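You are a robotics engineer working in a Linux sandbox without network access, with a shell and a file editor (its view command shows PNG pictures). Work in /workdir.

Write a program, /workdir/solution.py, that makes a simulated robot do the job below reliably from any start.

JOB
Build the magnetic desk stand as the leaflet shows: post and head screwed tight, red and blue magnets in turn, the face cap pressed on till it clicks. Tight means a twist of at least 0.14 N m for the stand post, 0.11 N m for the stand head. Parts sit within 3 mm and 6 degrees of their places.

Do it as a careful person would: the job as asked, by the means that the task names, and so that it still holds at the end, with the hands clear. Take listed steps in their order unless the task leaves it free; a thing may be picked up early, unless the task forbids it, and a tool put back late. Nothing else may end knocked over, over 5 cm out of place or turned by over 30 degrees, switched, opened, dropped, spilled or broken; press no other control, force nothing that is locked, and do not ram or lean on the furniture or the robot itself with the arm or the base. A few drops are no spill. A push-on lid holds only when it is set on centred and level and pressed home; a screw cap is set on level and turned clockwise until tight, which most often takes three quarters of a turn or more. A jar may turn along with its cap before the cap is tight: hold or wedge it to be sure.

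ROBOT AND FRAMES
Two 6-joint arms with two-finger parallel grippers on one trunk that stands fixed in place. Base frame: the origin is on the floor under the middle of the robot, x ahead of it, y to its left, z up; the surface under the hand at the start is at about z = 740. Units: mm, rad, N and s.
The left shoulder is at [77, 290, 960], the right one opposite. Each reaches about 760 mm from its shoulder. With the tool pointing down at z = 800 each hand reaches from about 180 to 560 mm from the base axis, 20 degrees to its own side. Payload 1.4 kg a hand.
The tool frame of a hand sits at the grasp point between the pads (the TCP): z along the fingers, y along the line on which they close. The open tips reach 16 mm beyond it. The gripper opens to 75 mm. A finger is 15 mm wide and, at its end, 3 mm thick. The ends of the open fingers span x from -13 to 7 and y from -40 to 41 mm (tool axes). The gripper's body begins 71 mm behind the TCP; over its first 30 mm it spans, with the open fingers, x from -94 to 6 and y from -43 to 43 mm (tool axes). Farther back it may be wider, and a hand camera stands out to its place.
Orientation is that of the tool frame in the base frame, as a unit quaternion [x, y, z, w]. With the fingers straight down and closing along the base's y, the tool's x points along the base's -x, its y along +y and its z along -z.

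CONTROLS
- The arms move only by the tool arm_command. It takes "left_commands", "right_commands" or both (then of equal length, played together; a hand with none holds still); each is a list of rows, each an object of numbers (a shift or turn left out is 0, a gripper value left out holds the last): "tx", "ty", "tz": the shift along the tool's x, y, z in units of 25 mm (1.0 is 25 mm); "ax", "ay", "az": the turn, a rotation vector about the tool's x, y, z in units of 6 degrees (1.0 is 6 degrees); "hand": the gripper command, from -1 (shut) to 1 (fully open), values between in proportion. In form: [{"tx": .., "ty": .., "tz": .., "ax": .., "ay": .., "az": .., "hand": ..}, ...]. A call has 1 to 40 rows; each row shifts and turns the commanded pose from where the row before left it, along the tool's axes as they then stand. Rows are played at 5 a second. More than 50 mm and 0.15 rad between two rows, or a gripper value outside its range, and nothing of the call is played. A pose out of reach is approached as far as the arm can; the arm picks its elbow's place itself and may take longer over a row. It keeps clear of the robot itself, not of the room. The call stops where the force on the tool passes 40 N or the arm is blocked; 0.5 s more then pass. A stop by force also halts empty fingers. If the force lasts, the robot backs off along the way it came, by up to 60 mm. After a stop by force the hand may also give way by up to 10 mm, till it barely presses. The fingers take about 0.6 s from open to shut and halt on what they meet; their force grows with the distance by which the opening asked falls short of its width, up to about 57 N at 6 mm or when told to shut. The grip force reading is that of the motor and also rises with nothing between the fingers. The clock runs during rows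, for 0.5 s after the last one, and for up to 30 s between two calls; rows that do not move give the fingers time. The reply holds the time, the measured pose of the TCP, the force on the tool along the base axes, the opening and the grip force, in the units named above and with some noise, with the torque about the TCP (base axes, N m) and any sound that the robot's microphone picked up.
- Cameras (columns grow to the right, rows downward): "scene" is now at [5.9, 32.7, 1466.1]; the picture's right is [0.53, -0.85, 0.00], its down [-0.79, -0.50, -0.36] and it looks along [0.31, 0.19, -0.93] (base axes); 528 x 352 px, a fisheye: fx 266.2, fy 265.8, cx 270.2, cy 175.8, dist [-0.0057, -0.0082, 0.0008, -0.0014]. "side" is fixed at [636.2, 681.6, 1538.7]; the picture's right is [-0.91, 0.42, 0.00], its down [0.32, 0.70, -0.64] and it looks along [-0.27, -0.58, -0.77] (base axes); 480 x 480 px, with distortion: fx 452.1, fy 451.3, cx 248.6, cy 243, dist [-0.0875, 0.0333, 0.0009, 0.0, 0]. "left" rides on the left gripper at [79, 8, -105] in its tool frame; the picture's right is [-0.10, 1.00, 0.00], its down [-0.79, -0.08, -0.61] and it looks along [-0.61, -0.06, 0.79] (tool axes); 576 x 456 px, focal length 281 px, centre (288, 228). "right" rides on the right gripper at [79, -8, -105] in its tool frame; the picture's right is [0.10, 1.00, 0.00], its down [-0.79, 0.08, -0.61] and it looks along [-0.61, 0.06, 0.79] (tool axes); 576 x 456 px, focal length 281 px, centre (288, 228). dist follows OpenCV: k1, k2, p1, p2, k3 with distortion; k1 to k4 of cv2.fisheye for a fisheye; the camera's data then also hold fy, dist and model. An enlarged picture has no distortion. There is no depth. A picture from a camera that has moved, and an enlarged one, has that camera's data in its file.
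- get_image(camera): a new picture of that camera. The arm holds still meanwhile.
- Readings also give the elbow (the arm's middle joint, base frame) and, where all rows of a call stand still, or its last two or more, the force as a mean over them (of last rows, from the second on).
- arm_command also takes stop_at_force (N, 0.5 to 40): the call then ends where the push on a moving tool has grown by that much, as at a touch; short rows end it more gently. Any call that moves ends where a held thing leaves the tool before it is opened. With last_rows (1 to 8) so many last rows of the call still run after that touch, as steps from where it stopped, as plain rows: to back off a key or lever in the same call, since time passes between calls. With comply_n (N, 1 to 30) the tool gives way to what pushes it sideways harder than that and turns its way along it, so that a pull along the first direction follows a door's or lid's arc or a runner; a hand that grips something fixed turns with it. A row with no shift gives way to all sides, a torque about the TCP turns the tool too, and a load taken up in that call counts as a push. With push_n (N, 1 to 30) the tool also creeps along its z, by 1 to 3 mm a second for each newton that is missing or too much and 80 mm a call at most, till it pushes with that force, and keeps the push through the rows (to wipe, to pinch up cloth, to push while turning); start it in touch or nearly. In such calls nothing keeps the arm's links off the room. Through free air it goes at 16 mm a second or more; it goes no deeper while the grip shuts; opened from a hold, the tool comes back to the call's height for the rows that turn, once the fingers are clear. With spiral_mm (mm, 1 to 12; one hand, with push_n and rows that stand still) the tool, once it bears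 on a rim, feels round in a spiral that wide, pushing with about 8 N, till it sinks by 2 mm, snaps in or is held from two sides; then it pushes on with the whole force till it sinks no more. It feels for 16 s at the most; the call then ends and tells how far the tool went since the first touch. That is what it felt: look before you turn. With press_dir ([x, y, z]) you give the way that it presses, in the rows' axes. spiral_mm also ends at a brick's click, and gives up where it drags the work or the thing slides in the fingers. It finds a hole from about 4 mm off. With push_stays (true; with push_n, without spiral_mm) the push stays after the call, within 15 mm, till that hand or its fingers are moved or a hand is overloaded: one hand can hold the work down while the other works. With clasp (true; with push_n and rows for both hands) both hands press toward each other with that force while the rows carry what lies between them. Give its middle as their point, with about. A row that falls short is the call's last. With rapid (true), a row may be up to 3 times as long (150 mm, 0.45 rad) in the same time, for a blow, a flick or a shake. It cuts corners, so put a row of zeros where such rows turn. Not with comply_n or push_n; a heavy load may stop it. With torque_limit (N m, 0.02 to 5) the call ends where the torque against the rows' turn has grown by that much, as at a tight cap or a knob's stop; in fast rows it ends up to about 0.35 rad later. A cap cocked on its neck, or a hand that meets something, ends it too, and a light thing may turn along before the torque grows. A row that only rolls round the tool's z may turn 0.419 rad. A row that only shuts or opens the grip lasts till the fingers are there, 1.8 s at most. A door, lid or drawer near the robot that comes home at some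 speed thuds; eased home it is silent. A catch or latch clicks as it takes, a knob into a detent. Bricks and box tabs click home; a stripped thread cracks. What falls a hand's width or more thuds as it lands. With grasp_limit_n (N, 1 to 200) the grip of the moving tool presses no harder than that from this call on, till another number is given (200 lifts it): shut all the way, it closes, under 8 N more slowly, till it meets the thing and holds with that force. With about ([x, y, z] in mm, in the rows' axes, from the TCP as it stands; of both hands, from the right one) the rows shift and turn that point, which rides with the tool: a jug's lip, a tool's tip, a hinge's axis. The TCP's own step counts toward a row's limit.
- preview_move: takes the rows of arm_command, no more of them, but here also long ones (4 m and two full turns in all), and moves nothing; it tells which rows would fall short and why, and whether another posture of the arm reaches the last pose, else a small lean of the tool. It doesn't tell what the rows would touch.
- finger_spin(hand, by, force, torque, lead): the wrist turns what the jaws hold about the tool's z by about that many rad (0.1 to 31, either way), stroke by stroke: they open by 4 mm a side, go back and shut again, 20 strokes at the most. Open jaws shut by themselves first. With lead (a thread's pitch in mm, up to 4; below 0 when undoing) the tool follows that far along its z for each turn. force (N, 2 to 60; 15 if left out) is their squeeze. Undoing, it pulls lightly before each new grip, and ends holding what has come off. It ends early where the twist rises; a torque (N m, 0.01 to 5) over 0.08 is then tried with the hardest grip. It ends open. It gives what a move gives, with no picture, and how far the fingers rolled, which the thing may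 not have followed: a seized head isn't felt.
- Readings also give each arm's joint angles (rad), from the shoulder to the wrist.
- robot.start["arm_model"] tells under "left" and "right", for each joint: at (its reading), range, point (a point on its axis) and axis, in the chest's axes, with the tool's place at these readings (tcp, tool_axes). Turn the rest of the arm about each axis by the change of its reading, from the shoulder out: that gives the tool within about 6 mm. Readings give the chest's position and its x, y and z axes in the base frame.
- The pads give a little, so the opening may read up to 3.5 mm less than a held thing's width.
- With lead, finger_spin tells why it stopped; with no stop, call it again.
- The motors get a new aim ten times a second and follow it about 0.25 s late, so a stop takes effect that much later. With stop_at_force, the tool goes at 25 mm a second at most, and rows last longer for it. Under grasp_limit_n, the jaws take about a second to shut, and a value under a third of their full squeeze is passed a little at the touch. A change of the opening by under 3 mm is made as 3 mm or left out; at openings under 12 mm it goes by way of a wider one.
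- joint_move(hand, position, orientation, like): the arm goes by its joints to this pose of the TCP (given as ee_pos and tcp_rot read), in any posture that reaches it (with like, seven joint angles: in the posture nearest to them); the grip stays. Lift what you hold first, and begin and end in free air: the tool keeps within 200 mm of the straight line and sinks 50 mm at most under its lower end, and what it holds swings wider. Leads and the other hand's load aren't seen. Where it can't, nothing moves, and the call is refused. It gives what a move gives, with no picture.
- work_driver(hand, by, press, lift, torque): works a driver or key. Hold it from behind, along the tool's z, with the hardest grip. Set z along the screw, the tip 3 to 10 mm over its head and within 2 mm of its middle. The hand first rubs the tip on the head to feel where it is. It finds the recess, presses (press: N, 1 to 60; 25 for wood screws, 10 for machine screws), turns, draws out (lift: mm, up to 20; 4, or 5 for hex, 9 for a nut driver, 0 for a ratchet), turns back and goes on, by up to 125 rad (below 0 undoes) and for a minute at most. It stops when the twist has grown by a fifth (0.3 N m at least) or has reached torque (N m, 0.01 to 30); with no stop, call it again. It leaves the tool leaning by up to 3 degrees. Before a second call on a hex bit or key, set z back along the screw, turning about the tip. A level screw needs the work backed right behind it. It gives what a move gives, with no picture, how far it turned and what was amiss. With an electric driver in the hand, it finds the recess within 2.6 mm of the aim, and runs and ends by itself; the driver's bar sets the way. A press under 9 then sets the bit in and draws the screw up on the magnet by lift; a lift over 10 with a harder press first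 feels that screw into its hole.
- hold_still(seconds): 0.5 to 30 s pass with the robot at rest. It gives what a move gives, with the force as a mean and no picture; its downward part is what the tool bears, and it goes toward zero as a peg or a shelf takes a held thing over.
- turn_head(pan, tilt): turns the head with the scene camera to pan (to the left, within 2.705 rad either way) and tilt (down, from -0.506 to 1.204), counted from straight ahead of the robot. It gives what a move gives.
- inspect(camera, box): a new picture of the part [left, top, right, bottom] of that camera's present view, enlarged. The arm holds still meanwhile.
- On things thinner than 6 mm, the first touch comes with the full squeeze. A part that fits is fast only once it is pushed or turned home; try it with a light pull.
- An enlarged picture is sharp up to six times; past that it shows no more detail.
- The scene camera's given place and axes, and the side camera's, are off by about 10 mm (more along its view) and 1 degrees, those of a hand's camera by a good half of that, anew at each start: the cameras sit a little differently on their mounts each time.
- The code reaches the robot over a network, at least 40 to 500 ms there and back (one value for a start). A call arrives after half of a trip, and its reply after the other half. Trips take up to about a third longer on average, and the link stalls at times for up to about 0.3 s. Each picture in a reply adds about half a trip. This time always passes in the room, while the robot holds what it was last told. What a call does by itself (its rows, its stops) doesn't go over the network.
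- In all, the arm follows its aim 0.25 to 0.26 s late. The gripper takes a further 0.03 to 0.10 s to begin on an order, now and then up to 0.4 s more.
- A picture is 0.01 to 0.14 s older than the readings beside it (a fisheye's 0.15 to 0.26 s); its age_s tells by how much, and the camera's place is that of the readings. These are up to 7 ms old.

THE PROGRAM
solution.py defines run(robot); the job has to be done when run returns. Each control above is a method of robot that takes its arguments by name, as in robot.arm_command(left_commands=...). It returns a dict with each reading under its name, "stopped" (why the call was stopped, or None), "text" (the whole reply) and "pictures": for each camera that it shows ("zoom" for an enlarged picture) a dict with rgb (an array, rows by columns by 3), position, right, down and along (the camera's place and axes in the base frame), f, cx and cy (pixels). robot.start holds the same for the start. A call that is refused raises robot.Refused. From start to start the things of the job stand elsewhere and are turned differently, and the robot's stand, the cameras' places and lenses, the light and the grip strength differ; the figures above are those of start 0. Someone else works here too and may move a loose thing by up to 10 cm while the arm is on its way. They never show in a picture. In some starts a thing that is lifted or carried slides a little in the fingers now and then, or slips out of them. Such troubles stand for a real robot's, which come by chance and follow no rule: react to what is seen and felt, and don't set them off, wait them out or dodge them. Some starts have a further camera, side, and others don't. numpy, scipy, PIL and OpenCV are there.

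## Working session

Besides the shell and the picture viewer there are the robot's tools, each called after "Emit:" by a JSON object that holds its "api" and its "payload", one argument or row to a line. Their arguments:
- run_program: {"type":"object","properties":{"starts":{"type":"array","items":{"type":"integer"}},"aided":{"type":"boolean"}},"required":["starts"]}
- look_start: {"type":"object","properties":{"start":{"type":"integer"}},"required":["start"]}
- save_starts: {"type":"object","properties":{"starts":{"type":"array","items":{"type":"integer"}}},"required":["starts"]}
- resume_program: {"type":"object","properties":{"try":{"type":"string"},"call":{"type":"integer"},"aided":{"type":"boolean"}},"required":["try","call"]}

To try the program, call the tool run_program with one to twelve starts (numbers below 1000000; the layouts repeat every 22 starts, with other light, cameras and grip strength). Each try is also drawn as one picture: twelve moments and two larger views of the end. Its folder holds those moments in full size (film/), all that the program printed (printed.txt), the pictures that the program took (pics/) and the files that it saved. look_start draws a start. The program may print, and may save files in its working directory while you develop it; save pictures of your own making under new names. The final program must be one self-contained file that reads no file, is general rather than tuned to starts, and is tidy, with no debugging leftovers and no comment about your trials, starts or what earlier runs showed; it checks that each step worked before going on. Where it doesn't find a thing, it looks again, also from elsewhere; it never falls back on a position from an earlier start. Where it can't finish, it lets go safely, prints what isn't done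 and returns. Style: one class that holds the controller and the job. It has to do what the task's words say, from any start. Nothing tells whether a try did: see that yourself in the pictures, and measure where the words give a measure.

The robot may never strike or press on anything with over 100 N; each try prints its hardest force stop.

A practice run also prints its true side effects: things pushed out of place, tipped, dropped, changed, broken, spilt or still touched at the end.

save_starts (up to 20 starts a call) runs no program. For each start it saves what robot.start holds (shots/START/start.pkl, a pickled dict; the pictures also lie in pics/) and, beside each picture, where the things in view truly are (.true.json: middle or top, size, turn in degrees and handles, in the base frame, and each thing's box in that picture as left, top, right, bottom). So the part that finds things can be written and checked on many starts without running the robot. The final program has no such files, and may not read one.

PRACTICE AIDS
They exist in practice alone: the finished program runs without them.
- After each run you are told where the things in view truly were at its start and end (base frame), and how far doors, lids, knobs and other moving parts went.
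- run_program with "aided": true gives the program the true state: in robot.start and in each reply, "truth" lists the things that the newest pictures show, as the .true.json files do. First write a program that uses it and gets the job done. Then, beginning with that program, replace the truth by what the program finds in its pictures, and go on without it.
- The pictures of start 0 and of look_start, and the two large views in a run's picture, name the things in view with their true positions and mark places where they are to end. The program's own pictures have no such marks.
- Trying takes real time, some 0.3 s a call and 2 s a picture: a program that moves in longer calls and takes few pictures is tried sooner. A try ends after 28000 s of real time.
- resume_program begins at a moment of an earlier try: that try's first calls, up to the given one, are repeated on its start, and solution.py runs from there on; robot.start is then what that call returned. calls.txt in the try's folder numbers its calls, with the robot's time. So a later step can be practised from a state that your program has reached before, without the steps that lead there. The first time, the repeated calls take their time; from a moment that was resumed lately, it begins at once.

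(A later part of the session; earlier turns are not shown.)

```bash
cd /workdir && cat src/50_pick.py
```

```text
    # ------------------------------------------------------------ choosing a grip

    def awkwardness(self, hand, T, width, solids):
        """How tight the room is around the tool at T and above it, how strained the arm and how poor its view."""
        a = self.solve(hand, T)
        if not self.within_reach(hand, a, 0.12, width):
            return math.inf
        for head in () if self.on_stand(T, 40) else self.built("head"):
            solids = solids + placed([BERTH], head["pose"])
        balls = moved_balls(T, arm_balls(hand, a, width))
        room = gaps(np.vstack([balls + (0, 0, lift, 0) for lift in (0, 12, 30, 60, 110)]), solids)
        if room.min() < -0.5:
            return math.inf
        strain = np.maximum(np.r_[1.0 - a[2], a[2] - 2.45, np.abs(a[3:]) - (1.25, 0.9, 1.5), 3 * (T[2, 2] + 0.72)], 0)
        eye = (T @ self.lens[hand])[:3, 3]
        blind = hidden(0.35 * eye + 0.65 * apply(T, [TIPS]), eye, BODY + [s for s, r in zip(solids, room) if r < 60])[0]
        unlucky = sum(np.linalg.norm(offset(T, P) / np.repeat((120, 0.6), 3)) < 1 for P in self.mishaps)
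        return float(np.sum(np.maximum(7 - room, 0) ** 2) / 4 + 100 * strain @ strain + 2 * (a[4] ** 2 + a[5] ** 2) +
                     40 * blind + 3 * unlucky ** 2)

    def best_turn(self, hand, kind, pose, pitch, width, solids, lean=0.0):
        """The least awkward of the grips around a part at pose: its cost and its yaw.

        With lean, the part is tipped by that much about the line on which the fingers close."""
        yaws = np.arange(0, 360, 180 if kind == "ballast" else 10) * DEG
        grips = [tipped(kind, pose, yaw, lean) @ grip_pose(kind, yaw, pitch) for yaw in yaws]
        return min((self.awkwardness(hand, T, width, solids), yaw) for T, yaw in zip(grips, yaws))

    def plan(self, part, seat, leans=(0,)):
        """The best way to take a part and set it at seat."""
        kind, grip = part["kind"], GRIPS[part["kind"]]
        there = self.obstacles([part])
        best = Way(math.inf, part)
        for degrees, hand, pose in itertools.product(sorted(range(-60, 66, 5), key=lambda d: abs(d - 10)), SIDE,
                                                     namings(kind, part["pose"])):
            pitch, cost = degrees * DEG, ((degrees - 10) / 9) ** 2 + (hand not in self.out)
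            if cost < best.cost:
                here = there + placed(SHAPES[kind]["solids"], pose)
                more, yaw = self.best_turn(hand, kind, pose, pitch, gape(kind, pose), here)
                cost += more
            for lean in np.sign(pitch) * np.radians(leans) if cost < best.cost else ():
                more, final = self.best_turn(hand, kind, seat, pitch, grip.width + 4, there, lean)
                if cost + more + 40 * lean ** 2 < best.cost:
                    turn = frame(R=rot_z(final - yaw))
                    best = Way(cost + more + 40 * lean ** 2, part, pose, hand, grip_pose(kind, yaw, pitch),
                               tipped(kind, seat, final, lean) @ turn, seat @ turn)
        return best

    def plan_relay(self, part, seat):
        """The best way to stand a part up on the mat, rated by the harder of that and of taking it on to its seat."""
        kind, best = part["kind"], Way(math.inf, part)
        hands = sorted(SIDE, key=lambda h: np.linalg.norm(seat[:3, 3] - arm_base(h)))
        for spot in (spot for hand in hands for spot in self.free_spots(hand, span_of(kind) + 8)[::9][:8]):
            way = self.plan(part, frame(spot), LEANS.get(kind, (0,)))
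            if way.cost - 25 < best.cost:       # it takes less skill than putting a part in
                cost = max(way.cost - 25, self.plan({**part, "pose": way.rest}, seat).cost)
                best = way._replace(cost=cost) if cost < best.cost else best
            if best.cost < AWKWARD:
                break
        return best

    def grip_from_above(self, part):
        """The least awkward grip across a part that has fallen over: its cost, the hand and the tool's pose."""
        kind, grip, pose = part["kind"], GRIPS[part["kind"]], part["pose"]
        under, solids = apply(pose, (0, 0, grip.middle)) - grip.middle * UP, self.obstacles()
        yaws = range(0, 360, 15 if SHAPES[kind] is MAGNET else 180)
        best = math.inf, None, None
        for slide, yaw, pitch, hand in itertools.product((0, -3, 3, -6, -8, -10, -12), yaws, range(-40, 45, 5), SIDE):
            cost = slide ** 2 / 5 + wrap(yaw, 90) ** 2 / 70 + abs(pitch) / 10
            if cost < best[0]:
                T = frame(under, rot_z(heading(pose[:3, 2]) + yaw * DEG)) @ frame((slide, 0, 0))
                T = T @ grip_pose(kind, 0, pitch * DEG, min(grip.height, grip.middle - 3.5))
                cost += self.awkwardness(hand, T, gape(kind, pose), solids)
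                best = (cost, hand, T) if cost < best[0] else best
        return best

    def plan_shift(self, part):
        """The best way to lift a part that has fallen over as it lies, and lay it down where it can be stood up."""
        kind, grip, pose, best = part["kind"], GRIPS[part["kind"]], part["pose"], Way(math.inf, part)
        cost, hand, T = self.grip_from_above(part)
        if hand is None:
            return best
        hold, middle, solids = inverse(pose) @ T, middle_of(kind, pose), self.obstacles()
        under = np.r_[middle[:2], part_points(kind, pose)[:, 2].min()]
        for spot, turn in itertools.product(self.free_spots(hand, span_of(kind) + 30)[::9][:4], (0, 45, -45, 90, -90)):
            goal = shifted(turned(pose, rot_z(turn * DEG), middle), spot - under)
            both = cost + self.awkwardness(hand, goal @ hold, grip.width + 12, solids)
            if max(both - 25, AWKWARD) < best.cost:
                both = max(both, self.plan({**part, "pose": goal}, frame(spot), LEANS.get(kind, (0,))).cost)
                best = Way(both - 25, part, pose, hand, hold, goal, goal) if both - 25 < best.cost else best
        return best

    def detour(self, direct, seat):
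        """A way over the mat that is much less awkward than the direct way to a seat, or None."""
        way = self.plan_relay(direct.part, seat)
        if tilt_of(direct.part["pose"]) > 25 * DEG:
            shift = self.plan_shift(direct.part)
            way = shift if shift.cost < way.cost - 15 else way
        return way if way.cost < direct.cost - 15 else None

    # ------------------------------------------------------------ picking up and setting down

    def other_lies(self, view, kind, pose):
        """Groups of poses that are hard to tell from this one from afar, but not in this view."""
        if kind not in COLOURS:
            side_on = abs(unit(middle_of(kind, pose) - view["pose"][:3, 3]) @ pose[:3, 2]) < math.cos(40 * DEG)
            turned_round = turned(pose, rot_z(math.pi), apply(pose, 42 * UP))
            return [[turned_round]] if kind == "post" and tilt_of(pose) > 60 * DEG and side_on else []
        under = frame(middle_of(kind, pose) * (1, 1, 0) + UP * part_points(kind, pose)[:, 2].min())
        cocked = [[tipped(kind, under, yaw * DEG, 28 * DEG)] for yaw in range(0, 360, 45) if self.on_stand(pose)]
        return [[under @ T for T in sum(rests(kind), [])]] + cocked

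    def see_part(self, hand, part, doubt):
        """Measure a loose part's pose through the hand's camera."""
        kind, shape, old = part["kind"], SHAPES[part["kind"]], part["pose"]
        view = self.screened(self.look(hand, part_points(kind, old), doubt + 4), part)
        fits, rate = [], functools.partial(rated, view, kind, taken=[p["pose"] for p in self.built(kind)])
        for wide, deep in ((doubt, 0), (doubt + 8, MAT - TABLE)):       # by the pallet's rim, it may be on it or off it
            prior = spread(wide, wide, 4 + deep, 5, 5, 10)
            fits += [find_shape(view, shape, poses, wide, prior, deep, rate=rate)
                     for poses in [[old]] + (self.other_lies(view, kind, old) if doubt > 10 else [])]
            seen, info, share = max(fits, key=lambda fit: fit[2] + 0.05 * (fit is fits[0] and kind in COLOURS))
            if share > LEAST_SHARE[kind] + 0.12:
                break
        if share < LEAST_SHARE[kind]:
            self.parts = [p for p in self.parts if p is not part]
            self.misses.append(part)
            raise Trouble("the %s is not where it was" % kind)
        moved = middle_of(kind, seen) - middle_of(kind, old)
        if part.pop("charted", False) and np.linalg.norm(moved) < 7:
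            seen = self.learn(view, seen, info, shifted(seen, -moved), (1.5, 1.5, 1.5, 90, 90, 90))
        rest = self.settled(view, kind, seen)
        if self.on_stand(old) or not 0 < abs(rest[2, 3] - seen[2, 3]) < 7:
            rest = seen
        elif abs(rest[2, 2]) > 0.9999:
            seen = self.learn(view, seen, info, rest, (50, 50, 0.5, 0.6, 0.6, 90))
            prior = self.settled(view, kind, seen), spread(9, 9, 0.6, 0.3, 0.3, 9)
            rest = fit_shape(self.screened(view, part), shape, seen, prior, (4, 3, 2))[0]
        else:
            rest = shifted(rest, (seen[:3, 3] - rest[:3, 3]) / 2)
        part["pose"] = like(kind, rest, old)

    def see_held(self, hand, doubt, also=np.zeros((0, 3))):
        """Measure how the held part lies in the fingers, where it may have slid. Returns the view."""
        part = self.held
        shape, held = SHAPES[part["kind"]], self.tool(hand) @ part["grasp"]
        points = np.r_[part_points(part["kind"], held), also]
        view = self.screened(self.look(hand, points[np.abs(points[:, 2] - held[2, 3]) < 70], max(doubt, 4)), part)
        turn = np.kron(np.eye(2), part["grasp"][:3, :3])
        seen, _, share = find_shape(view, shape, [held], doubt, turn.T @ spread(1.0, 0.3, 0.7, 0.7, 2, 0.7) @ turn)
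        slid, _, more = find_shape(view, shape, [held], 8, turn.T @ spread(4, 0.3, 4, 1, 8, 1) @ turn, deep=6)
        if max(share, more) < min(LEAST_SHARE[part["kind"]] + 0.05, 0.35):
            raise Trouble("the %s is not seen in the hand" % part["kind"])
        part["grasp"] = inverse(self.tool(hand)) @ (slid if more > share + 0.08 else seen)
        return view

    def on_stand(self, pose, within=30):
        return self.foot is not None and np.linalg.norm((pose - self.foot["pose"])[:2, 3]) < within

    def approach(self, way):
        """Hover over a part and look at it; tells whether it lies so that the planned grip still fits."""
        part, hand, width = way.part, way.hand, gape(way.part["kind"], way.pose)
        part["pose"] = way.pose
        self.travel(hand, self.above(hand, way.pose @ way.hold, TIPS, self.rise_over(way)), max(width, 40))
        self.see_part(hand, part, 14)
        fits = (np.linalg.norm(offset(way.pose, part["pose"])[3:]) < 12 * DEG and
                self.awkwardness(hand, part["pose"] @ way.hold, width, self.obstacles()) < math.inf)
        self.mishaps += [] if fits else [way.pose @ way.hold]
        return fits

    @staticmethod
    def rise_over(way):
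        """How far over its grip the tool has to be for the fingertips to be well clear of the part."""
        kind, pose = way.part["kind"], way.part["pose"]
        return part_points(kind, pose)[:, 2].max() - apply(pose @ way.hold, TIPS)[2] + 20

    def pick(self, way):
        part, hand = way.part, way.hand
        kind, grip = part["kind"], GRIPS[part["kind"]]

        def goal(lift=0.0):
            return shifted(part["pose"] @ way.hold, lift * UP)

        over = self.rise_over(way) - 10
        self.steer(hand, self.above(hand, goal(), TIPS, over), pace=10, width=gape(kind, way.pose))
        self.trim(hand, goal(over), TIPS, 1.2, 4.0)
        self.glide(hand, goal(2), TIPS)
        self.see_part(hand, part, 4)
        self.trim(hand, goal(), TIPS, 0.7, 1.0)
        self.set_jaws(hand, 0, grip.squeeze)
        if not -4.5 < self.opening(hand) - grip.width < (1.5 if way.rest[2, 2] > 0.99 else 5):
            self.misses.append(part)
            raise Trouble("the fingers did not close on the %s" % kind)
        grasp = inverse(self.tool(hand)) @ part["pose"]
        middle = apply(grasp, (0, 0, grip.middle))
        axis = np.argmax(np.abs(grasp[1, :3]))      # the pads have centred the part and turned it square to them
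        if kind == "ballast" or abs(grasp[1, 2]) > 0.72:
            across = grasp[:3, axis] * np.sign(grasp[1, axis])
        else:
            across = np.cross(grasp[:3, 2], np.cross((0, 1, 0), grasp[:3, 2]))
        part["grasp"] = shifted(turned(grasp, rot_between(across, (0, 1, 0)), middle), (0, -middle[1], 0))
        self.held = part
        self.glide(hand, shifted(self.tool(hand), (60 if self.on_stand(way.pose) else 25) * UP), TIPS)

    def let_go(self, hand, play, rise):
        part = self.held
        part["pose"] = self.tool(hand) @ part["grasp"]
        self.play(hand, [self.slack(hand)], rest=1)
        self.set_jaws(hand, GRIPS[part["kind"]].width + 2 * play)
        self.held = None
        self.glide(hand, shifted(self.tool(hand), rise * UP), TIPS)

    def set_down(self, hand, goal, rest):
        """Put the held part on the mat at goal and let it go, to come to rest."""
        part = self.held
        self.travel(hand, self.above(hand, goal @ inverse(part["grasp"]), TIPS, 22))
        with contextlib.suppress(Trouble):      # it has to be put down even if it is not made out
            self.see_held(hand, 6)
        T = goal @ inverse(part["grasp"])
        self.steer(hand, self.above(hand, T, TIPS, 15), pace=10)
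        self.glide(hand, shifted(T, -4 * UP), TIPS, 4, touching=True)
        for _ in range(2):
            if self.height_over(hand, T, TIPS) > 1.5 and self.now[hand + "_wrist_force"][2] < 2.5:
                self.sink(hand, self.height_over(hand, T, TIPS) + 5)
        self.let_go(hand, 6, np.ptp(part_points(part["kind"], goal)[:, 2]) + 15)
        part["pose"] = shifted(rest, (part["pose"] - goal)[:3, 3] * (1, 1, 0))

    def relay(self, way):
        if way.hand and self.approach(way):
            self.pick(way)
            self.set_down(way.hand, way.goal, way.rest)

    def hover(self, place, swing=0.0):
        """Bring the camera of the nearest hand that can do so over a place. Returns that hand."""
        hands = sorted(SIDE, key=lambda h: np.linalg.norm(place - arm_base(h)))
        for (turn, pitch), hand in itertools.product(((swing, 0), (0, 30 * DEG)), hands):
            a = self.stance(hand, place, 170, turn, pitch)
            if a is not None:
                self.travel(hand, a, 75)
                return hand
        raise Trouble("no hand can look there")

    def fetch(self, step):
        """Take up a part for a step. Returns the hand, the part's guide, and its seat on that guide."""
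        for swing in np.radians((0, 40, -40) * 3):
            if not self.loose(step.kind):
                self.search(step.kind)
            (guide, seat), ways = self.seat_for(step), []
            for part in sorted(self.loose(step.kind), key=lambda p: distance(step.kind, p["pose"], guide["pose"])):
                if all(way.cost > 6 for way in ways):
                    ways.append(self.plan(part, guide["pose"] @ seat))
            way = min(ways, key=lambda w: w.cost)
            detours = (self.detour(w, guide["pose"] @ seat) for w in ways if w.cost == way.cost > AWKWARD)
            detour = next(filter(None, detours), None)
            if detour:
                self.relay(detour)
            elif way.cost == math.inf:
                self.see_part(self.hover(middle_of(step.kind, way.part["pose"]), swing), way.part, 14)
            elif self.approach(way):
                self.pick(way)
                return way.hand, guide, inverse(guide["pose"]) @ way.goal
        raise Trouble("the %s cannot be taken" % step.kind)

    # ------------------------------------------------------------ putting in

    def see_stand(self, view, guide, doubt, but=None, leaning=False):
        """Measure a built-in part's pose. The stand is loose on the mat, so all of it is taken to have moved along.

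        An arm that is leaning on the stand bends, so that the camera's height is less sure."""
        old, shown = guide["pose"], [p for p in self.built() if p is not but]
        stand = joined([(SHAPES[p["kind"]], inverse(old) @ p["pose"]) for p in shown])
        firm = spread(1, 1, 3, 0.5, 0.5, 3) if leaning else spread(doubt / 2, doubt / 2, 0.8, 0.3, 0.3, 3)
        poses = [shifted(old, -bend * UP) for bend in ((0, 1.5, 3) if leaning else (0,))]
        pose, _, share = find_shape(self.screened(view, *shown), stand, poses, doubt, firm)
        if doubt > 50 or share < (0.7 if guide["kind"] == "head" else 0.45):
            turns = [pose @ frame(R=rot_z(a * DEG)) for a in (range(0, 360, 8) if doubt > 50 else range(-25, 31, 5))]
            other, _, more = find_shape(view, stand, turns, min(doubt + 8, 25), firm)
            pose, share = (other, more) if more > share + 0.08 else (pose, share)
        if share < 0.35:
            raise Trouble("the stand is not seen")
        move = frame((*pose[:2, 3], 0), rot_z(offset(old, pose)[5])) @ frame((*-old[:2, 3], 0))
        for part in self.built():
            part["pose"] = move @ part["pose"]
        return fit_shape(self.screened(view, guide), SHAPES[guide["kind"]], pose,
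                         (pose, spread(0.5, 0.5, 0.5, 0.2, 0.2, 1)), (3, 2))[0]

    def watch(self, hand, guide, seat, doubt, leaning=False):
        """Look at the held part and at the part it goes onto. Returns the seat, given on that part, as it is seen."""
        view = self.see_held(hand, doubt, part_points(guide["kind"], guide["pose"]))
        return self.see_stand(view, guide, doubt + 5, leaning=leaning) @ seat

    def insert(self, hand, step, guide, seat):
        """Lower the held part into or onto its guide, till it is in by more than a chamfer."""
        part = self.held
        at = guide["pose"] @ seat

        def goal(height, aside=0.0):
            away = unit((at[:3, 3] - (self.tool(hand) @ self.lens[hand])[:3, 3]) * (1, 1, 0))
            return shifted(at @ frame((0, 0, height)) @ inverse(part["grasp"]), aside * away)

        def tip():
            return part["grasp"][:3, 3]

        self.travel(hand, self.above(hand, goal(step.entry), tip(), step.clear + 14 - step.entry))
        at = self.watch(hand, guide, seat, 6)
        stood = guide["pose"][:3, 3]
        for aside in (0, -0.8, 0.6):      # the camera judges distance least well
            self.glide(hand, goal(step.hover), tip())
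            self.trim(hand, goal(step.entry), tip(), 0.6)
            at = self.watch(hand, guide, seat, 2)
            self.trim(hand, goal(step.entry - 0.5, aside), tip(), 0.25)
            self.sink(hand, self.height_over(hand, goal(step.entry - 9), tip()))
            for _ in range(3):
                at = self.watch(hand, guide, seat, 2, leaning=True)
                height = self.height_over(hand, goal(0), tip())
                astray = np.linalg.norm(offset(at, self.tool(hand) @ part["grasp"])[:2])
                if height < step.inside and astray < step.inside + 1:
                    return at
                if astray > 5:
                    break
                self.wiggle(hand, goal(0), tip(), max(height - step.inside + 0.5, 1.6))
                if self.height_over(hand, goal(0), tip()) > max(height - 1.5, step.inside):
                    break
            self.glide(hand, shifted(self.tool(hand), (22 + max(step.entry - height, 0)) * UP), TIPS)
            at = self.watch(hand, guide, seat, 6)
            if np.linalg.norm(guide["pose"][:3, 3] - stood) > 12:
                break
        raise Trouble("the %s does not go in" % part["kind"])

    def seat_for(self, step):
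        """The part that guides a step's part, and the first of its seats that is still free."""
        (guide,), taken = self.built(step.guide), [p["seat"][:2, 3] for p in self.built(step.kind)]
        free = [xy for xy in SEATS.get(step.kind, [(0, 0)]) if all(np.linalg.norm(xy - other) > 9 for other in taken)]
        return guide, frame((*free[0], step.height))

    def sits(self, hand, part, guide, seat, within=2.0):
        """Tell whether a part that was let go has come to lie in its seat."""
        kind, shape = part["kind"], SHAPES[part["kind"]]
        part["pose"] = guide["pose"] @ seat
        points = np.r_[part_points(kind, part["pose"]), part_points(guide["kind"], guide["pose"])]
        view = self.look(hand, points[np.abs(points[:, 2] - part["pose"][2, 3]) < 70], 6)
        at = self.see_stand(view, guide, 7, part) @ seat
        poses = [at @ frame((0, 0, rise)) for rise in (0, 3, 6, 9)]
        self.screened(view, part)
        fits = [fit_shape(view, shape, T, (T, spread(1, 1, 1.5, 2, 2, 5)), (7, 5, 3, 2)) for T in poses]
        seen, _, share = max(fits, key=lambda fit: fit[2] + 0.04 * (fit is fits[0]))
        askew, _, more = find_shape(view, shape, poses[1:2], 10, spread(6, 6, 4, 10, 10, 10))
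        seen, share = (askew, more) if more > share + 0.15 else (seen, share)
        part["pose"] = guide["pose"] @ seat @ inverse(at) @ seen
        miss, ray = seen[:3, 3] - at[:3, 3], unit(at[:3, 3] - view["pose"][:3, 3])
        miss -= 0.7 * ray * (miss @ ray)
        return share > 0.35 and np.linalg.norm(miss) < within and tilt_of(inverse(at) @ seen) < 5 * DEG

    def confirm(self, hand, part, guide, seat, within=2.0):
        """Make sure that a part is in its seat; if it does not seem so, look again from other sides."""
        for swing in (None, 35, -35):
            a = swing and self.stance(hand, (guide["pose"] @ seat)[:3, 3], 170, swing * DEG, 15 * DEG)
            if a is not None:
                self.travel(hand, a, 60)
            if self.sits(hand, part, guide, seat, within):
                return
        raise Trouble("the %s does not sit right" % part["kind"])

    def room_to_open(self, hand):
        """How far each finger should leave the held part, so as to brush neither it nor its neighbours."""
        def room(play):
            balls = moved_balls(self.tool(hand), gripper_balls(GRIPS[self.held["kind"]].width + 2 * play))
            return min(play / 2, clearance(balls, self.obstacles()) + play / 4)

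        return max((4, 3, 2), key=room)

    def place(self, step):
        hand, guide, seat = self.fetch(step)
        part, self.clicked = self.held, False
        at = self.insert(hand, step, guide, seat)
        self.glide(hand, at @ frame((0, 0, -3)) @ inverse(part["grasp"]), part["grasp"][:3, 3], 4, touching=True)
        self.let_go(hand, self.room_to_open(hand), 25)
        self.confirm(hand, part, guide, seat, 2 if step.kind in COLOURS else 2.6)
        part["built"], part["seat"] = True, seat
```

Emit:
{"api": "run_program", "payload": {
  "starts": [308,309,310,311,319,324,325,326,327,329,314,323],
  "aided": false
}}

```text
start 308: the program ran to its end; ended at 1891 s after 1039 calls; force stops 0; side effects: none; picture: runs/050_start308/film.png
truly, at the start (base frame, mm): ballast weight middle [345.0, 185.0, 759.0], turned -87.0 degrees; ballast weight middle [410.0, 185.0, 759.0], turned -94.0 degrees; foot cover middle [530.0, 374.0, 764.0], turned -153.0 degrees; trim ring middle [365.0, 315.0, 757.0], turned -90.0 degrees; red magnet middle [608.0, 64.0, 746.0], turned 130.0 degrees; blue magnet middle [437.0, -108.0, 758.0], turned 151.0 degrees; red magnet middle [411.0, -69.0, 758.0], turned 22.0 degrees; blue magnet middle [298.0, -106.0, 758.0], turned -90.0 degrees; red magnet middle [400.0, -216.0, 758.0], turned -90.0 degrees; blue magnet middle [340.0, -216.0, 758.0], turned -90.0 degrees; stand post middle [515.0, 185.0, 800.0], turned -90.0 degrees; stand head middle [543.0, -94.0, 763.0], turned 141.0 degrees; face cap middle [572.0, -243.0, 760.0], turned -43.0 degrees; desk stand pallet middle [440.0, 50.0, 751.0], turned -90.0 degrees; stand foot middle [480.0, 50.0, 780.0], turned -90.0 degrees
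truly, at the end (base frame, mm): ballast weight middle [453.0, 47.0, 763.0], turned -97.0 degrees; ballast weight middle [499.0, 43.0, 763.0], turned -97.0 degrees; foot cover middle [476.0, 45.0, 774.0], turned 165.0 degrees; trim ring middle [477.0, 46.0, 792.0], turned -129.0 degrees; red magnet middle [495.0, 43.0, 907.0], turned 124.0 degrees; blue magnet middle [484.0, 29.0, 907.0], turned 144.0 degrees; red magnet middle [470.0, 62.0, 907.0], turned 46.0 degrees; blue magnet middle [459.0, 47.0, 907.0], turned -127.0 degrees; red magnet middle [466.0, 31.0, 907.0], turned -66.0 degrees; blue magnet middle [488.0, 60.0, 907.0], turned -66.0 degrees; stand post middle [477.0, 45.0, 845.0], turned -120.0 degrees; stand head middle [477.0, 45.0, 894.0], turned 143.0 degrees; face cap middle [477.0, 45.0, 909.0], turned 7.0 degrees
The desk stand is built.

start 309: the program ran to its end; ended at 2449 s after 1127 calls; force stops 0; side effects: none; picture: runs/050_start309/film.png
truly, at the start (base frame, mm): ballast weight middle [345.0, 235.0, 759.0], turned -87.0 degrees; ballast weight middle [410.0, 235.0, 759.0], turned -94.0 degrees; foot cover middle [512.0, 409.0, 764.0], turned 100.0 degrees; trim ring middle [365.0, 365.0, 757.0], turned -90.0 degrees; red magnet middle [337.0, -135.0, 758.0], turned -90.0 degrees; blue magnet middle [433.0, -108.0, 758.0], turned 5.0 degrees; red magnet middle [556.0, 24.0, 758.0], turned 118.0 degrees; blue magnet middle [478.0, -124.0, 758.0], turned -85.0 degrees; red magnet middle [400.0, -166.0, 758.0], turned -90.0 degrees; blue magnet middle [340.0, -166.0, 758.0], turned -90.0 degrees; stand post middle [515.0, 235.0, 800.0], turned -90.0 degrees; stand head middle [541.0, -53.0, 763.0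], turned -108.0 degrees; face cap middle [565.0, -218.0, 760.0], turned 143.0 degrees; desk stand pallet middle [440.0, 100.0, 751.0], turned -90.0 degrees; stand foot middle [480.0, 100.0, 780.0], turned -90.0 degrees
truly, at the end (base frame, mm): ballast weight middle [451.0, 107.0, 763.0], turned -97.0 degrees; ballast weight middle [496.0, 101.0, 763.0], turned -97.0 degrees; foot cover middle [474.0, 104.0, 774.0], turned 53.0 degrees; trim ring middle [474.0, 104.0, 792.0], turned -154.0 degrees; red magnet middle [457.0, 108.0, 907.0], turned -54.0 degrees; blue magnet middle [491.0, 98.0, 907.0], turned -9.0 degrees; red magnet middle [487.0, 116.0, 907.0], turned 89.0 degrees; blue magnet middle [469.0, 121.0, 907.0], turned -25.0 degrees; red magnet middle [478.0, 86.0, 907.0], turned -67.0 degrees; blue magnet middle [461.0, 91.0, 907.0], turned -78.0 degrees; stand post middle [474.0, 104.0, 845.0], turned -127.0 degrees; stand head middle [474.0, 104.0, 894.0], turned -106.0 degrees; face cap middle [474.0, 104.0, 909.0], turned 173.0 degrees
The desk stand is built.

start 310: the program ran to its end; ended at 1799 s after 921 calls; force stops 0; side effects: none; picture: runs/050_start310/film.png
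truly, at the start (base frame, mm): ballast weight middle [295.0, 235.0, 759.0], turned -87.0 degrees; ballast weight middle [360.0, 235.0, 759.0], turned -94.0 degrees; foot cover middle [409.0, 428.0, 764.0], turned -118.0 degrees; trim ring middle [315.0, 365.0, 757.0], turned -90.0 degrees; red magnet middle [442.0, 176.0, 758.0], turned 128.0 degrees; blue magnet middle [247.0, 145.0, 758.0], turned -106.0 degrees; red magnet middle [299.0, -120.0, 758.0], turned -17.0 degrees; blue magnet middle [261.0, 15.0, 758.0], turned -84.0 degrees; red magnet middle [350.0, -166.0, 758.0], turned -90.0 degrees; blue magnet middle [290.0, -166.0, 758.0], turned -90.0 degrees; stand post middle [465.0, 235.0, 800.0], turned -90.0 degrees; stand head middle [221.0, 80.0, 755.0], turned 62.0 degrees; face cap middle [465.0, -165.0, 760.0], turned -90.0 degrees; desk stand pallet middle [390.0, 100.0, 751.0], turned -90.0 degrees; stand foot middle [430.0, 100.0, 780.0], turned -90.0 degrees; desk stand leaflet middle [708.0, 95.0, 873.0], turned -84.0 degrees
truly, at the end (base frame, mm): ballast weight middle [389.0, 106.0, 763.0], turned -94.0 degrees; ballast weight middle [434.0, 103.0, 763.0], turned -94.0 degrees; foot cover middle [412.0, 104.0, 774.0], turned 178.0 degrees; trim ring middle [412.0, 104.0, 792.0], turned -133.0 degrees; red magnet middle [428.0, 113.0, 907.0], turned 128.0 degrees; blue magnet middle [428.0, 95.0, 907.0], turned -135.0 degrees; red magnet middle [412.0, 86.0, 907.0], turned 3.0 degrees; blue magnet middle [397.0, 95.0, 907.0], turned -66.0 degrees; red magnet middle [396.0, 113.0, 907.0], turned -61.0 degrees; blue magnet middle [412.0, 122.0, 907.0], turned -30.0 degrees; stand post middle [412.0, 104.0, 845.0], turned -126.0 degrees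; stand head middle [412.0, 104.0, 894.0], turned -61.0 degrees; face cap middle [412.0, 104.0, 909.0], turned -56.0 degrees
The desk stand is built.

start 311: the program ran to its end; ended at 1930 s after 929 calls; force stops 0; side effects: none; picture: runs/050_start311/film.png
truly, at the start (base frame, mm): ballast weight middle [345.0, 135.0, 759.0], turned -87.0 degrees; ballast weight middle [410.0, 135.0, 759.0], turned -94.0 degrees; foot cover middle [478.0, 293.0, 764.0], turned 71.0 degrees; trim ring middle [365.0, 265.0, 757.0], turned -90.0 degrees; red magnet middle [585.0, 34.0, 758.0], turned 152.0 degrees; blue magnet middle [335.0, 34.0, 758.0], turned 154.0 degrees; red magnet middle [508.0, -72.0, 758.0], turned -45.0 degrees; blue magnet middle [431.0, -132.0, 758.0], turned 158.0 degrees; red magnet middle [400.0, -266.0, 758.0], turned -90.0 degrees; blue magnet middle [340.0, -266.0, 758.0], turned -90.0 degrees; stand post middle [515.0, 135.0, 800.0], turned -90.0 degrees; stand head middle [486.0, -217.0, 763.0], turned 93.0 degrees; face cap middle [547.0, -291.0, 760.0], turned -90.0 degrees; desk stand pallet middle [440.0, 0.0, 751.0], turned -90.0 degrees; stand foot middle [480.0, 0.0, 780.0], turned -90.0 degrees; blue t-shirt middle [607.0, 603.0, 784.0], its own corners (two of the hem, then the upper outer ends) [[513.0, 595.0, 743.0], [617.0, 621.0, 742.0], [526.0, 478.0, 752.0], [539.0, 662.0, 741.0]], the middle of its top edge [716.0, 571.0, 744.0], 12% lying open
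truly, at the end (base frame, mm): ballast weight middle [504.0, -13.0, 763.0], turned -98.0 degrees; ballast weight middle [458.0, -6.0, 763.0], turned -97.0 degrees; foot cover middle [482.0, -9.0, 774.0], turned 29.0 degrees; trim ring middle [481.0, -9.0, 792.0], turned -125.0 degrees; red magnet middle [471.0, 4.0, 907.0], turned 156.0 degrees; blue magnet middle [489.0, 7.0, 907.0], turned -154.0 degrees; red magnet middle [500.0, -7.0, 907.0], turned 162.0 degrees; blue magnet middle [493.0, -24.0, 907.0], turned 170.0 degrees; red magnet middle [475.0, -26.0, 907.0], turned -60.0 degrees; blue magnet middle [464.0, -12.0, 907.0], turned 30.0 degrees; stand post middle [482.0, -10.0, 845.0], turned -119.0 degrees; stand head middle [482.0, -10.0, 894.0], turned 99.0 degrees; face cap middle [482.0, -10.0, 909.0], turned -58.0 degrees
The desk stand is built.

start 319: the program ran to its end; ended at 2653 s after 1173 calls; force stops 0; side effects: stand magnet on the floor; picture: runs/050_start319/film.png
truly, at the start (base frame, mm): ballast weight middle [295.0, 135.0, 759.0], turned -87.0 degrees; ballast weight middle [360.0, 135.0, 759.0], turned -94.0 degrees; foot cover middle [455.0, 265.0, 764.0], turned -90.0 degrees; trim ring middle [315.0, 265.0, 757.0], turned -90.0 degrees; red magnet middle [295.0, 63.0, 758.0], turned 163.0 degrees; blue magnet middle [397.0, -246.0, 758.0], turned -23.0 degrees; red magnet middle [259.0, -195.0, 758.0], turned 69.0 degrees; blue magnet middle [343.0, -133.0, 758.0], turned 144.0 degrees; red magnet middle [350.0, -266.0, 758.0], turned -90.0 degrees; blue magnet middle [290.0, -266.0, 758.0], turned -90.0 degrees; stand post middle [465.0, 135.0, 800.0], turned -90.0 degrees; stand head middle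 [258.0, -105.0, 763.0], turned 119.0 degrees; face cap middle [551.0, -278.0, 757.0], turned 41.0 degrees; desk stand pallet middle [390.0, 0.0, 751.0], turned -90.0 degrees; stand foot middle [430.0, 0.0, 780.0], turned -90.0 degrees; desk stand leaflet middle [693.0, 25.0, 873.0], turned -95.0 degrees
truly, at the end (base frame, mm): 
Stopped because no blue is found.
Not done: blue, cap.

start 324: the program ran to its end; ended at 1791 s after 928 calls; force stops 0; side effects: none; picture: runs/050_start324/film.png
truly, at the start (base frame, mm): ballast weight middle [245.0, 135.0, 759.0], turned -87.0 degrees; ballast weight middle [310.0, 135.0, 759.0], turned -94.0 degrees; foot cover middle [389.0, 311.0, 764.0], turned -31.0 degrees; trim ring middle [265.0, 265.0, 757.0], turned -90.0 degrees; red magnet middle [222.0, -95.0, 758.0], turned 101.0 degrees; blue magnet middle [479.0, -48.0, 758.0], turned -162.0 degrees; red magnet middle [347.0, -133.0, 758.0], turned 59.0 degrees; blue magnet middle [326.0, -248.0, 758.0], turned 17.0 degrees; red magnet middle [300.0, -266.0, 758.0], turned -90.0 degrees; blue magnet middle [240.0, -266.0, 758.0], turned -90.0 degrees; stand post middle [415.0, 135.0, 800.0], turned -90.0 degrees; stand head middle [446.0, -104.0, 763.0], turned 77.0 degrees; face cap middle [461.0, -299.0, 760.0], turned -174.0 degrees; desk stand pallet middle [340.0, 0.0, 751.0], turned -90.0 degrees; stand foot middle [380.0, 0.0, 780.0], turned -90.0 degrees; desk stand leaflet middle [638.0, 128.0, 873.0], turned -94.0 degrees
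truly, at the end (base frame, mm): ballast weight middle [398.0, 4.0, 763.0], turned -95.0 degrees; ballast weight middle [351.0, 9.0, 763.0], turned -95.0 degrees; foot cover middle [375.0, 7.0, 774.0], turned -78.0 degrees; trim ring middle [374.0, 7.0, 792.0], turned 170.0 degrees; red magnet middle [377.0, -11.0, 907.0], turned 55.0 degrees; blue magnet middle [373.0, 25.0, 907.0], turned 173.0 degrees; red magnet middle [389.0, 18.0, 907.0], turned 74.0 degrees; blue magnet middle [360.0, -3.0, 907.0], turned 141.0 degrees; red magnet middle [358.0, 15.0, 907.0], turned -75.0 degrees; blue magnet middle [391.0, 0.0, 907.0], turned -103.0 degrees; stand post middle [375.0, 7.0, 845.0], turned -117.0 degrees; stand head middle [375.0, 7.0, 894.0], turned 66.0 degrees; face cap middle [375.0, 7.0, 909.0], turned -133.0 degrees; blue t-shirt middle [507.0, 603.0, 784.0], its own corners (two of the hem, then the upper outer ends) [[413.0, 595.0, 743.0], [517.0, 621.0, 742.0], [426.0, 478.0, 752.0], [439.0, 662.0, 741.0]], the middle of its top edge [616.0, 571.0, 744.0], 12% lying open
The desk stand is built.

start 325: the program ran to its end; ended at 2055 s after 942 calls; force stops 0; side effects: none; picture: runs/050_start325/film.png
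truly, at the start (base frame, mm): ballast weight middle [295.0, 235.0, 759.0], turned -87.0 degrees; ballast weight middle [360.0, 235.0, 759.0], turned -94.0 degrees; foot cover middle [409.0, 425.0, 764.0], turned 5.0 degrees; trim ring middle [315.0, 365.0, 757.0], turned -90.0 degrees; red magnet middle [405.0, -80.0, 758.0], turned -45.0 degrees; blue magnet middle [242.0, 162.0, 758.0], turned 110.0 degrees; red magnet middle [563.0, -53.0, 746.0], turned 141.0 degrees; blue magnet middle [298.0, -35.0, 758.0], turned -172.0 degrees; red magnet middle [350.0, -166.0, 758.0], turned -90.0 degrees; blue magnet middle [290.0, -166.0, 758.0], turned -90.0 degrees; stand post middle [465.0, 235.0, 800.0], turned -90.0 degrees; stand head middle [465.0, -35.0, 763.0], turned -90.0 degrees; face cap middle [484.0, -172.0, 760.0], turned -54.0 degrees; desk stand pallet middle [390.0, 100.0, 751.0], turned -90.0 degrees; stand foot middle [430.0, 100.0, 780.0], turned -90.0 degrees; desk stand leaflet middle [701.0, 38.0, 873.0], turned -95.0 degrees
truly, at the end (base frame, mm): ballast weight middle [401.0, 104.0, 763.0], turned -97.0 degrees; ballast weight middle [446.0, 98.0, 763.0], turned -97.0 degrees; foot cover middle [424.0, 100.0, 774.0], turned -104.0 degrees; trim ring middle [424.0, 100.0, 792.0], turned -151.0 degrees; red magnet middle [415.0, 116.0, 907.0], turned -22.0 degrees; blue magnet middle [433.0, 116.0, 907.0], turned 150.0 degrees; red magnet middle [442.0, 101.0, 907.0], turned 160.0 degrees; blue magnet middle [433.0, 85.0, 907.0], turned -81.0 degrees; red magnet middle [414.0, 86.0, 907.0], turned -61.0 degrees; blue magnet middle [405.0, 100.0, 907.0], turned -120.0 degrees; stand post middle [424.0, 101.0, 845.0], turned -132.0 degrees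; stand head middle [424.0, 101.0, 894.0], turned -90.0 degrees; face cap middle [424.0, 101.0, 909.0], turned -12.0 degrees
The desk stand is built.

start 326: the program ran to its end; ended at 1843 s after 950 calls; force stops 0; side effects: none; picture: runs/050_start326/film.png
truly, at the start (base frame, mm): ballast weight middle [295.0, 135.0, 759.0], turned -87.0 degrees; ballast weight middle [360.0, 135.0, 759.0], turned -94.0 degrees; foot cover middle [435.0, 303.0, 764.0], turned -15.0 degrees; trim ring middle [315.0, 265.0, 757.0], turned -90.0 degrees; red magnet middle [411.0, -179.0, 758.0], turned 71.0 degrees; blue magnet middle [522.0, 63.0, 758.0], turned -13.0 degrees; red magnet middle [324.0, -184.0, 758.0], turned 61.0 degrees; blue magnet middle [243.0, -149.0, 758.0], turned 64.0 degrees; red magnet middle [350.0, -266.0, 758.0], turned -90.0 degrees; blue magnet middle [290.0, -266.0, 758.0], turned -90.0 degrees; stand post middle [465.0, 135.0, 800.0], turned -90.0 degrees; stand head middle [527.0, -174.0, 763.0], turned -68.0 degrees; face cap middle [500.0, -302.0, 760.0], turned 121.0 degrees; desk stand pallet middle [390.0, 0.0, 751.0], turned -90.0 degrees; stand foot middle [430.0, 0.0, 780.0], turned -90.0 degrees; desk stand leaflet middle [709.0, -51.0, 873.0], turned -88.0 degrees
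truly, at the end (base frame, mm): ballast weight middle [406.0, -1.0, 763.0], turned -97.0 degrees; ballast weight middle [452.0, -7.0, 763.0], turned -97.0 degrees; foot cover middle [430.0, -4.0, 774.0], turned -70.0 degrees; trim ring middle [430.0, -3.0, 792.0], turned -119.0 degrees; red magnet middle [447.0, -11.0, 907.0], turned 88.0 degrees; blue magnet middle [444.0, 7.0, 907.0], turned -36.0 degrees; red magnet middle [427.0, 13.0, 907.0], turned 79.0 degrees; blue magnet middle [412.0, 3.0, 907.0], turned 61.0 degrees; red magnet middle [416.0, -15.0, 907.0], turned -52.0 degrees; blue magnet middle [432.0, -21.0, 907.0], turned -123.0 degrees; stand post middle [430.0, -4.0, 845.0], turned -131.0 degrees; stand head middle [430.0, -4.0, 894.0], turned -52.0 degrees; face cap middle [430.0, -4.0, 909.0], turned 165.0 degrees; blue t-shirt middle [557.0, 603.0, 784.0], its own corners (two of the hem, then the upper outer ends) [[463.0, 595.0, 743.0], [567.0, 621.0, 742.0], [476.0, 478.0, 752.0], [489.0, 662.0, 741.0]], the middle of its top edge [666.0, 571.0, 744.0], 12% lying open
The desk stand is built.

start 327: the program ran to its end; ended at 1722 s after 921 calls; force stops 0; side effects: none; picture: runs/050_start327/film.png
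truly, at the start (base frame, mm): ballast weight middle [345.0, 235.0, 759.0], turned -87.0 degrees; ballast weight middle [410.0, 235.0, 759.0], turned -94.0 degrees; foot cover middle [527.0, 412.0, 764.0], turned 5.0 degrees; trim ring middle [365.0, 365.0, 757.0], turned -90.0 degrees; red magnet middle [583.0, -66.0, 758.0], turned 171.0 degrees; blue magnet middle [304.0, 82.0, 758.0], turned 86.0 degrees; red magnet middle [295.0, 2.0, 758.0], turned 144.0 degrees; blue magnet middle [380.0, -59.0, 758.0], turned 40.0 degrees; red magnet middle [400.0, -166.0, 758.0], turned -90.0 degrees; blue magnet middle [340.0, -166.0, 758.0], turned -90.0 degrees; stand post middle [515.0, 235.0, 800.0], turned -90.0 degrees; stand head middle [484.0, -110.0, 763.0], turned -133.0 degrees; face cap middle [538.0, -205.0, 760.0], turned 61.0 degrees; desk stand pallet middle [440.0, 100.0, 751.0], turned -90.0 degrees; stand foot middle [480.0, 100.0, 780.0], turned -90.0 degrees
truly, at the end (base frame, mm): ballast weight middle [451.0, 100.0, 763.0], turned -95.0 degrees; ballast weight middle [497.0, 97.0, 763.0], turned -95.0 degrees; foot cover middle [474.0, 98.0, 774.0], turned -21.0 degrees; trim ring middle [475.0, 98.0, 792.0], turned -151.0 degrees; red magnet middle [490.0, 88.0, 907.0], turned 176.0 degrees; blue magnet middle [491.0, 107.0, 907.0], turned 65.0 degrees; red magnet middle [476.0, 116.0, 907.0], turned 180.0 degrees; blue magnet middle [460.0, 108.0, 907.0], turned 143.0 degrees; red magnet middle [458.0, 90.0, 907.0], turned -54.0 degrees; blue magnet middle [474.0, 80.0, 907.0], turned -35.0 degrees; stand post middle [475.0, 98.0, 845.0], turned -121.0 degrees; stand head middle [475.0, 98.0, 894.0], turned -124.0 degrees; face cap middle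 [475.0, 98.0, 909.0], turned 102.0 degrees
The desk stand is built.

start 329: the program ran to its end; ended at 1725 s after 882 calls; force stops 0; side effects: none; picture: runs/050_start329/film.png
truly, at the start (base frame, mm): ballast weight middle [395.0, 85.0, 759.0], turned -87.0 degrees; ballast weight middle [460.0, 85.0, 759.0], turned -94.0 degrees; foot cover middle [546.0, 289.0, 764.0], turned 12.0 degrees; trim ring middle [415.0, 215.0, 757.0], turned -90.0 degrees; red magnet middle [348.0, -168.0, 758.0], turned 98.0 degrees; blue magnet middle [487.0, -201.0, 758.0], turned 139.0 degrees; red magnet middle [395.0, -115.0, 758.0], turned -49.0 degrees; blue magnet middle [552.0, -130.0, 758.0], turned 76.0 degrees; red magnet middle [450.0, -316.0, 758.0], turned -90.0 degrees; blue magnet middle [390.0, -316.0, 758.0], turned -90.0 degrees; stand post middle [565.0, 85.0, 800.0], turned -90.0 degrees; stand head middle [374.0, -49.0, 763.0], turned 178.0 degrees; face cap middle [565.0, -315.0, 760.0], turned -90.0 degrees; desk stand pallet middle [490.0, -50.0, 751.0], turned -90.0 degrees; stand foot middle [530.0, -50.0, 780.0], turned -90.0 degrees; blue t-shirt middle [657.0, 553.0, 784.0], its own corners (two of the hem, then the upper outer ends) [[563.0, 545.0, 743.0], [667.0, 571.0, 742.0], [576.0, 428.0, 752.0], [589.0, 612.0, 741.0]], the middle of its top edge [766.0, 521.0, 744.0], 12% lying open
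truly, at the end (base frame, mm): ballast weight middle [561.0, -50.0, 763.0], turned -103.0 degrees; ballast weight middle [517.0, -40.0, 763.0], turned -103.0 degrees; foot cover middle [539.0, -45.0, 774.0], turned -30.0 degrees; trim ring middle [539.0, -45.0, 792.0], turned -122.0 degrees; red magnet middle [547.0, -29.0, 907.0], turned 69.0 degrees; blue magnet middle [558.0, -44.0, 907.0], turned 161.0 degrees; red magnet middle [521.0, -46.0, 907.0], turned -46.0 degrees; blue magnet middle [531.0, -61.0, 907.0], turned 28.0 degrees; red magnet middle [549.0, -60.0, 907.0], turned -67.0 degrees; blue magnet middle [530.0, -30.0, 907.0], turned -57.0 degrees; stand post middle [539.0, -45.0, 845.0], turned -135.0 degrees; stand head middle [539.0, -45.0, 894.0], turned 153.0 degrees; face cap middle [539.0, -45.0, 909.0], turned -52.0 degrees
The desk stand is built.

start 314: the program ran to its end; ended at 2790 s after 1334 calls; force stops 0; side effects: none; picture: runs/050_start314/film.png
truly, at the start (base frame, mm): ballast weight middle [445.0, 235.0, 759.0], turned -87.0 degrees; ballast weight middle [510.0, 235.0, 759.0], turned -94.0 degrees; foot cover middle [569.0, 453.0, 764.0], turned 141.0 degrees; trim ring middle [465.0, 365.0, 757.0], turned -90.0 degrees; red magnet middle [457.0, -37.0, 758.0], turned 111.0 degrees; blue magnet middle [675.0, -92.0, 758.0], turned 127.0 degrees; red magnet middle [380.0, 156.0, 746.0], turned 88.0 degrees; blue magnet middle [384.0, 44.0, 746.0], turned 88.0 degrees; red magnet middle [500.0, -166.0, 758.0], turned -90.0 degrees; blue magnet middle [440.0, -166.0, 758.0], turned -90.0 degrees; stand post middle [615.0, 235.0, 800.0], turned -90.0 degrees; stand head middle [595.0, -24.0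, 763.0], turned 178.0 degrees; face cap middle [711.0, -191.0, 755.0], turned 77.0 degrees; desk stand pallet middle [540.0, 100.0, 751.0], turned -90.0 degrees; stand foot middle [580.0, 100.0, 780.0], turned -90.0 degrees
truly, at the end (base frame, mm): ballast weight middle [535.0, 96.0, 763.0], turned -103.0 degrees; ballast weight middle [580.0, 86.0, 763.0], turned -103.0 degrees; foot cover middle [559.0, 91.0, 774.0], turned 77.0 degrees; trim ring middle [558.0, 91.0, 792.0], turned -153.0 degrees; red magnet middle [563.0, 109.0, 907.0], turned 127.0 degrees; blue magnet middle [576.0, 96.0, 907.0], turned 81.0 degrees; red magnet middle [571.0, 79.0, 907.0], turned 82.0 degrees; blue magnet middle [555.0, 74.0, 907.0], turned 65.0 degrees; red magnet middle [541.0, 87.0, 907.0], turned -65.0 degrees; blue magnet middle [546.0, 104.0, 907.0], turned 6.0 degrees; stand post middle [558.0, 91.0, 845.0], turned -127.0 degrees; stand head middle [558.0, 91.0, 894.0], turned 166.0 degrees; face cap middle [558.0, 91.0, 909.0], turned 48.0 degrees
The desk stand is built.

start 323: the program ran to its end; ended at 1497 s after 800 calls; force stops 0; side effects: none; picture: runs/050_start323/film.png
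truly, at the start (base frame, mm): ballast weight middle [295.0, 135.0, 759.0], turned -87.0 degrees; ballast weight middle [360.0, 135.0, 759.0], turned -94.0 degrees; foot cover middle [412.0, 326.0, 764.0], turned -166.0 degrees; trim ring middle [315.0, 265.0, 757.0], turned -90.0 degrees; red magnet middle [560.0, 76.0, 746.0], turned -64.0 degrees; blue magnet middle [228.0, -200.0, 746.0], turned 85.0 degrees; red magnet middle [537.0, -35.0, 758.0], turned 176.0 degrees; blue magnet middle [314.0, -159.0, 758.0], turned -175.0 degrees; red magnet middle [350.0, -266.0, 758.0], turned -90.0 degrees; blue magnet middle [290.0, -266.0, 758.0], turned -90.0 degrees; stand post middle [465.0, 135.0, 800.0], turned -90.0 degrees; stand head middle [455.0, -176.0, 763.0], turned -23.0 degrees; face cap middle [509.0, -290.0, 760.0], turned -62.0 degrees; desk stand pallet middle [390.0, 0.0, 751.0], turned -90.0 degrees; stand foot middle [430.0, 0.0, 780.0], turned -90.0 degrees; blue t-shirt middle [557.0, 603.0, 784.0], its own corners (two of the hem, then the upper outer ends) [[463.0, 595.0, 743.0], [567.0, 621.0, 742.0], [476.0, 478.0, 752.0], [489.0, 662.0, 741.0]], the middle of its top edge [666.0, 571.0, 744.0], 12% lying open
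truly, at the end (base frame, mm): ballast weight middle [446.0, 0.0, 763.0], turned -97.0 degrees; ballast weight middle [401.0, 6.0, 763.0], turned -97.0 degrees; foot cover middle [423.0, 2.0, 774.0], turned 147.0 degrees; trim ring middle [423.0, 2.0, 792.0], turned -108.0 degrees; red magnet middle [406.0, -2.0, 907.0], turned -77.0 degrees; blue magnet middle [228.0, -200.0, 746.0], turned 85.0 degrees; red magnet middle [537.0, -35.0, 758.0], turned 176.0 degrees; blue magnet middle [314.0, -159.0, 758.0], turned -175.0 degrees; red magnet middle [428.0, 19.0, 907.0], turned -53.0 degrees; blue magnet middle [290.0, -266.0, 758.0], turned -90.0 degrees; stand post middle [424.0, 2.0, 845.0], turned -121.0 degrees; stand head middle [424.0, 2.0, 894.0], turned -13.0 degrees; face cap middle [509.0, -290.0, 760.0], turned -62.0 degrees; blue t-shirt middle [557.0, 603.0, 784.0], its own corners (two of the hem, then the upper outer ends) [[463.0, 595.0, 743.0], [567.0, 621.0, 742.0], [476.0, 478.0, 752.0], [489.0, 662.0, 741.0]], the middle of its top edge [666.0, 571.0, 744.0], 12% lying open
Stopped because no hand can look there.
Not done: red, blue, blue, blue, cap.
```

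```bash
cd /workdir && for s in 308 309 310 311 319 324 325 326 327 329 314 323; do echo "$s $(grep -c turn_head runs/050_start$s/calls.txt) : $(grep -n turn_head runs/050_start$s/calls.txt | cut -d: -f1 | tr '\n' ' ')"; done; cat tools/retries.py; ls tools dev; head -20 runs/050_start319/calls.txt
```

```text
308 3 : 5 41 79 
309 4 : 5 37 75 919 
310 3 : 5 37 75 
311 5 : 5 42 77 696 799 
319 11 : 5 42 80 135 829 878 927 977 1026 1075 1125 
324 4 : 5 40 76 174 
325 4 : 5 40 78 167 
326 3 : 5 42 81 
327 3 : 5 37 76 
329 3 : 5 41 73 
314 8 : 5 35 68 1069 1119 1165 1212 1275 
323 11 : 5 42 80 189 759 765 771 777 783 789 795 
"""montage of the last pictures before each extra survey of clean runs: retries.py RUNPREFIX [n]"""
import sys,glob,numpy as np
from PIL import Image,ImageDraw
sys.path.insert(0,'/workdir/tools');from mont import mont
K=int(sys.argv[2]) if len(sys.argv)>2 else 3;ims=[]
for d in sorted(glob.glob('/workdir/runs/%s*'%sys.argv[1])):
    P=sorted(glob.glob(d+'/pics/*.png'),key=lambda f:int(f.split('/')[-1].split('_')[0]))[4:]
    S=[i for i,f in enumerate(P) if 'scene' in f][3:]
    for i in S[:2]:
        for f in P[i-K:i]:
            im=Image.open(f).convert('RGB').resize((250,198),Image.LANCZOS);ImageDraw.Draw(im).text((3,3),d[-3:]+' '+f.split('/')[-1][:-9],fill=(255,255,0));ims.append(np.array(im))
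mont(ims,6,250);print(len(ims))
dev:
base.py
kin.py
mini.py
t1.py
t10.py
t11.py
t2.py
t3.py
t4.py
t5.py
t6.py
t7.py
t8.py
t9.py
t_survey.py

tools:
__pycache__
allplan.py
c3.py
camerr.py
ed.py
fullplan.py
kfit.py
lagfit.py
lg.sh
m1.py
m2.py
m3.py
m4.py
m5.py
m6.py
m7.py
m8.py
m9.py
mont.py
near.py
odd.py
plan.py
plot.py
restock.py
retries.py
shapefit.py
shares.py
smoke.py
st.py
sv.py
t1.py
t2.py
t3.py
tiles.py
truth.py
vis.py
walk.py
walk2.py
walk3.py
walk4.py
wg.py
wr.py
1 1.7 s arm_command
2 6.6 s arm_command
3 8.3 s arm_command
4 12.4 s arm_command
5 13.8 s turn_head
6 15.0 s hold_still
7 15.2 s get_image
8 15.7 s inspect
9 16.0 s inspect
10 16.3 s inspect
11 28.8 s arm_command
12 32.5 s arm_command
13 34.0 s arm_command
14 34.2 s inspect
15 36.3 s arm_command
16 39.4 s arm_command
17 39.6 s inspect
18 42.0 s arm_command
19 44.3 s arm_command
20 44.5 s inspect
```

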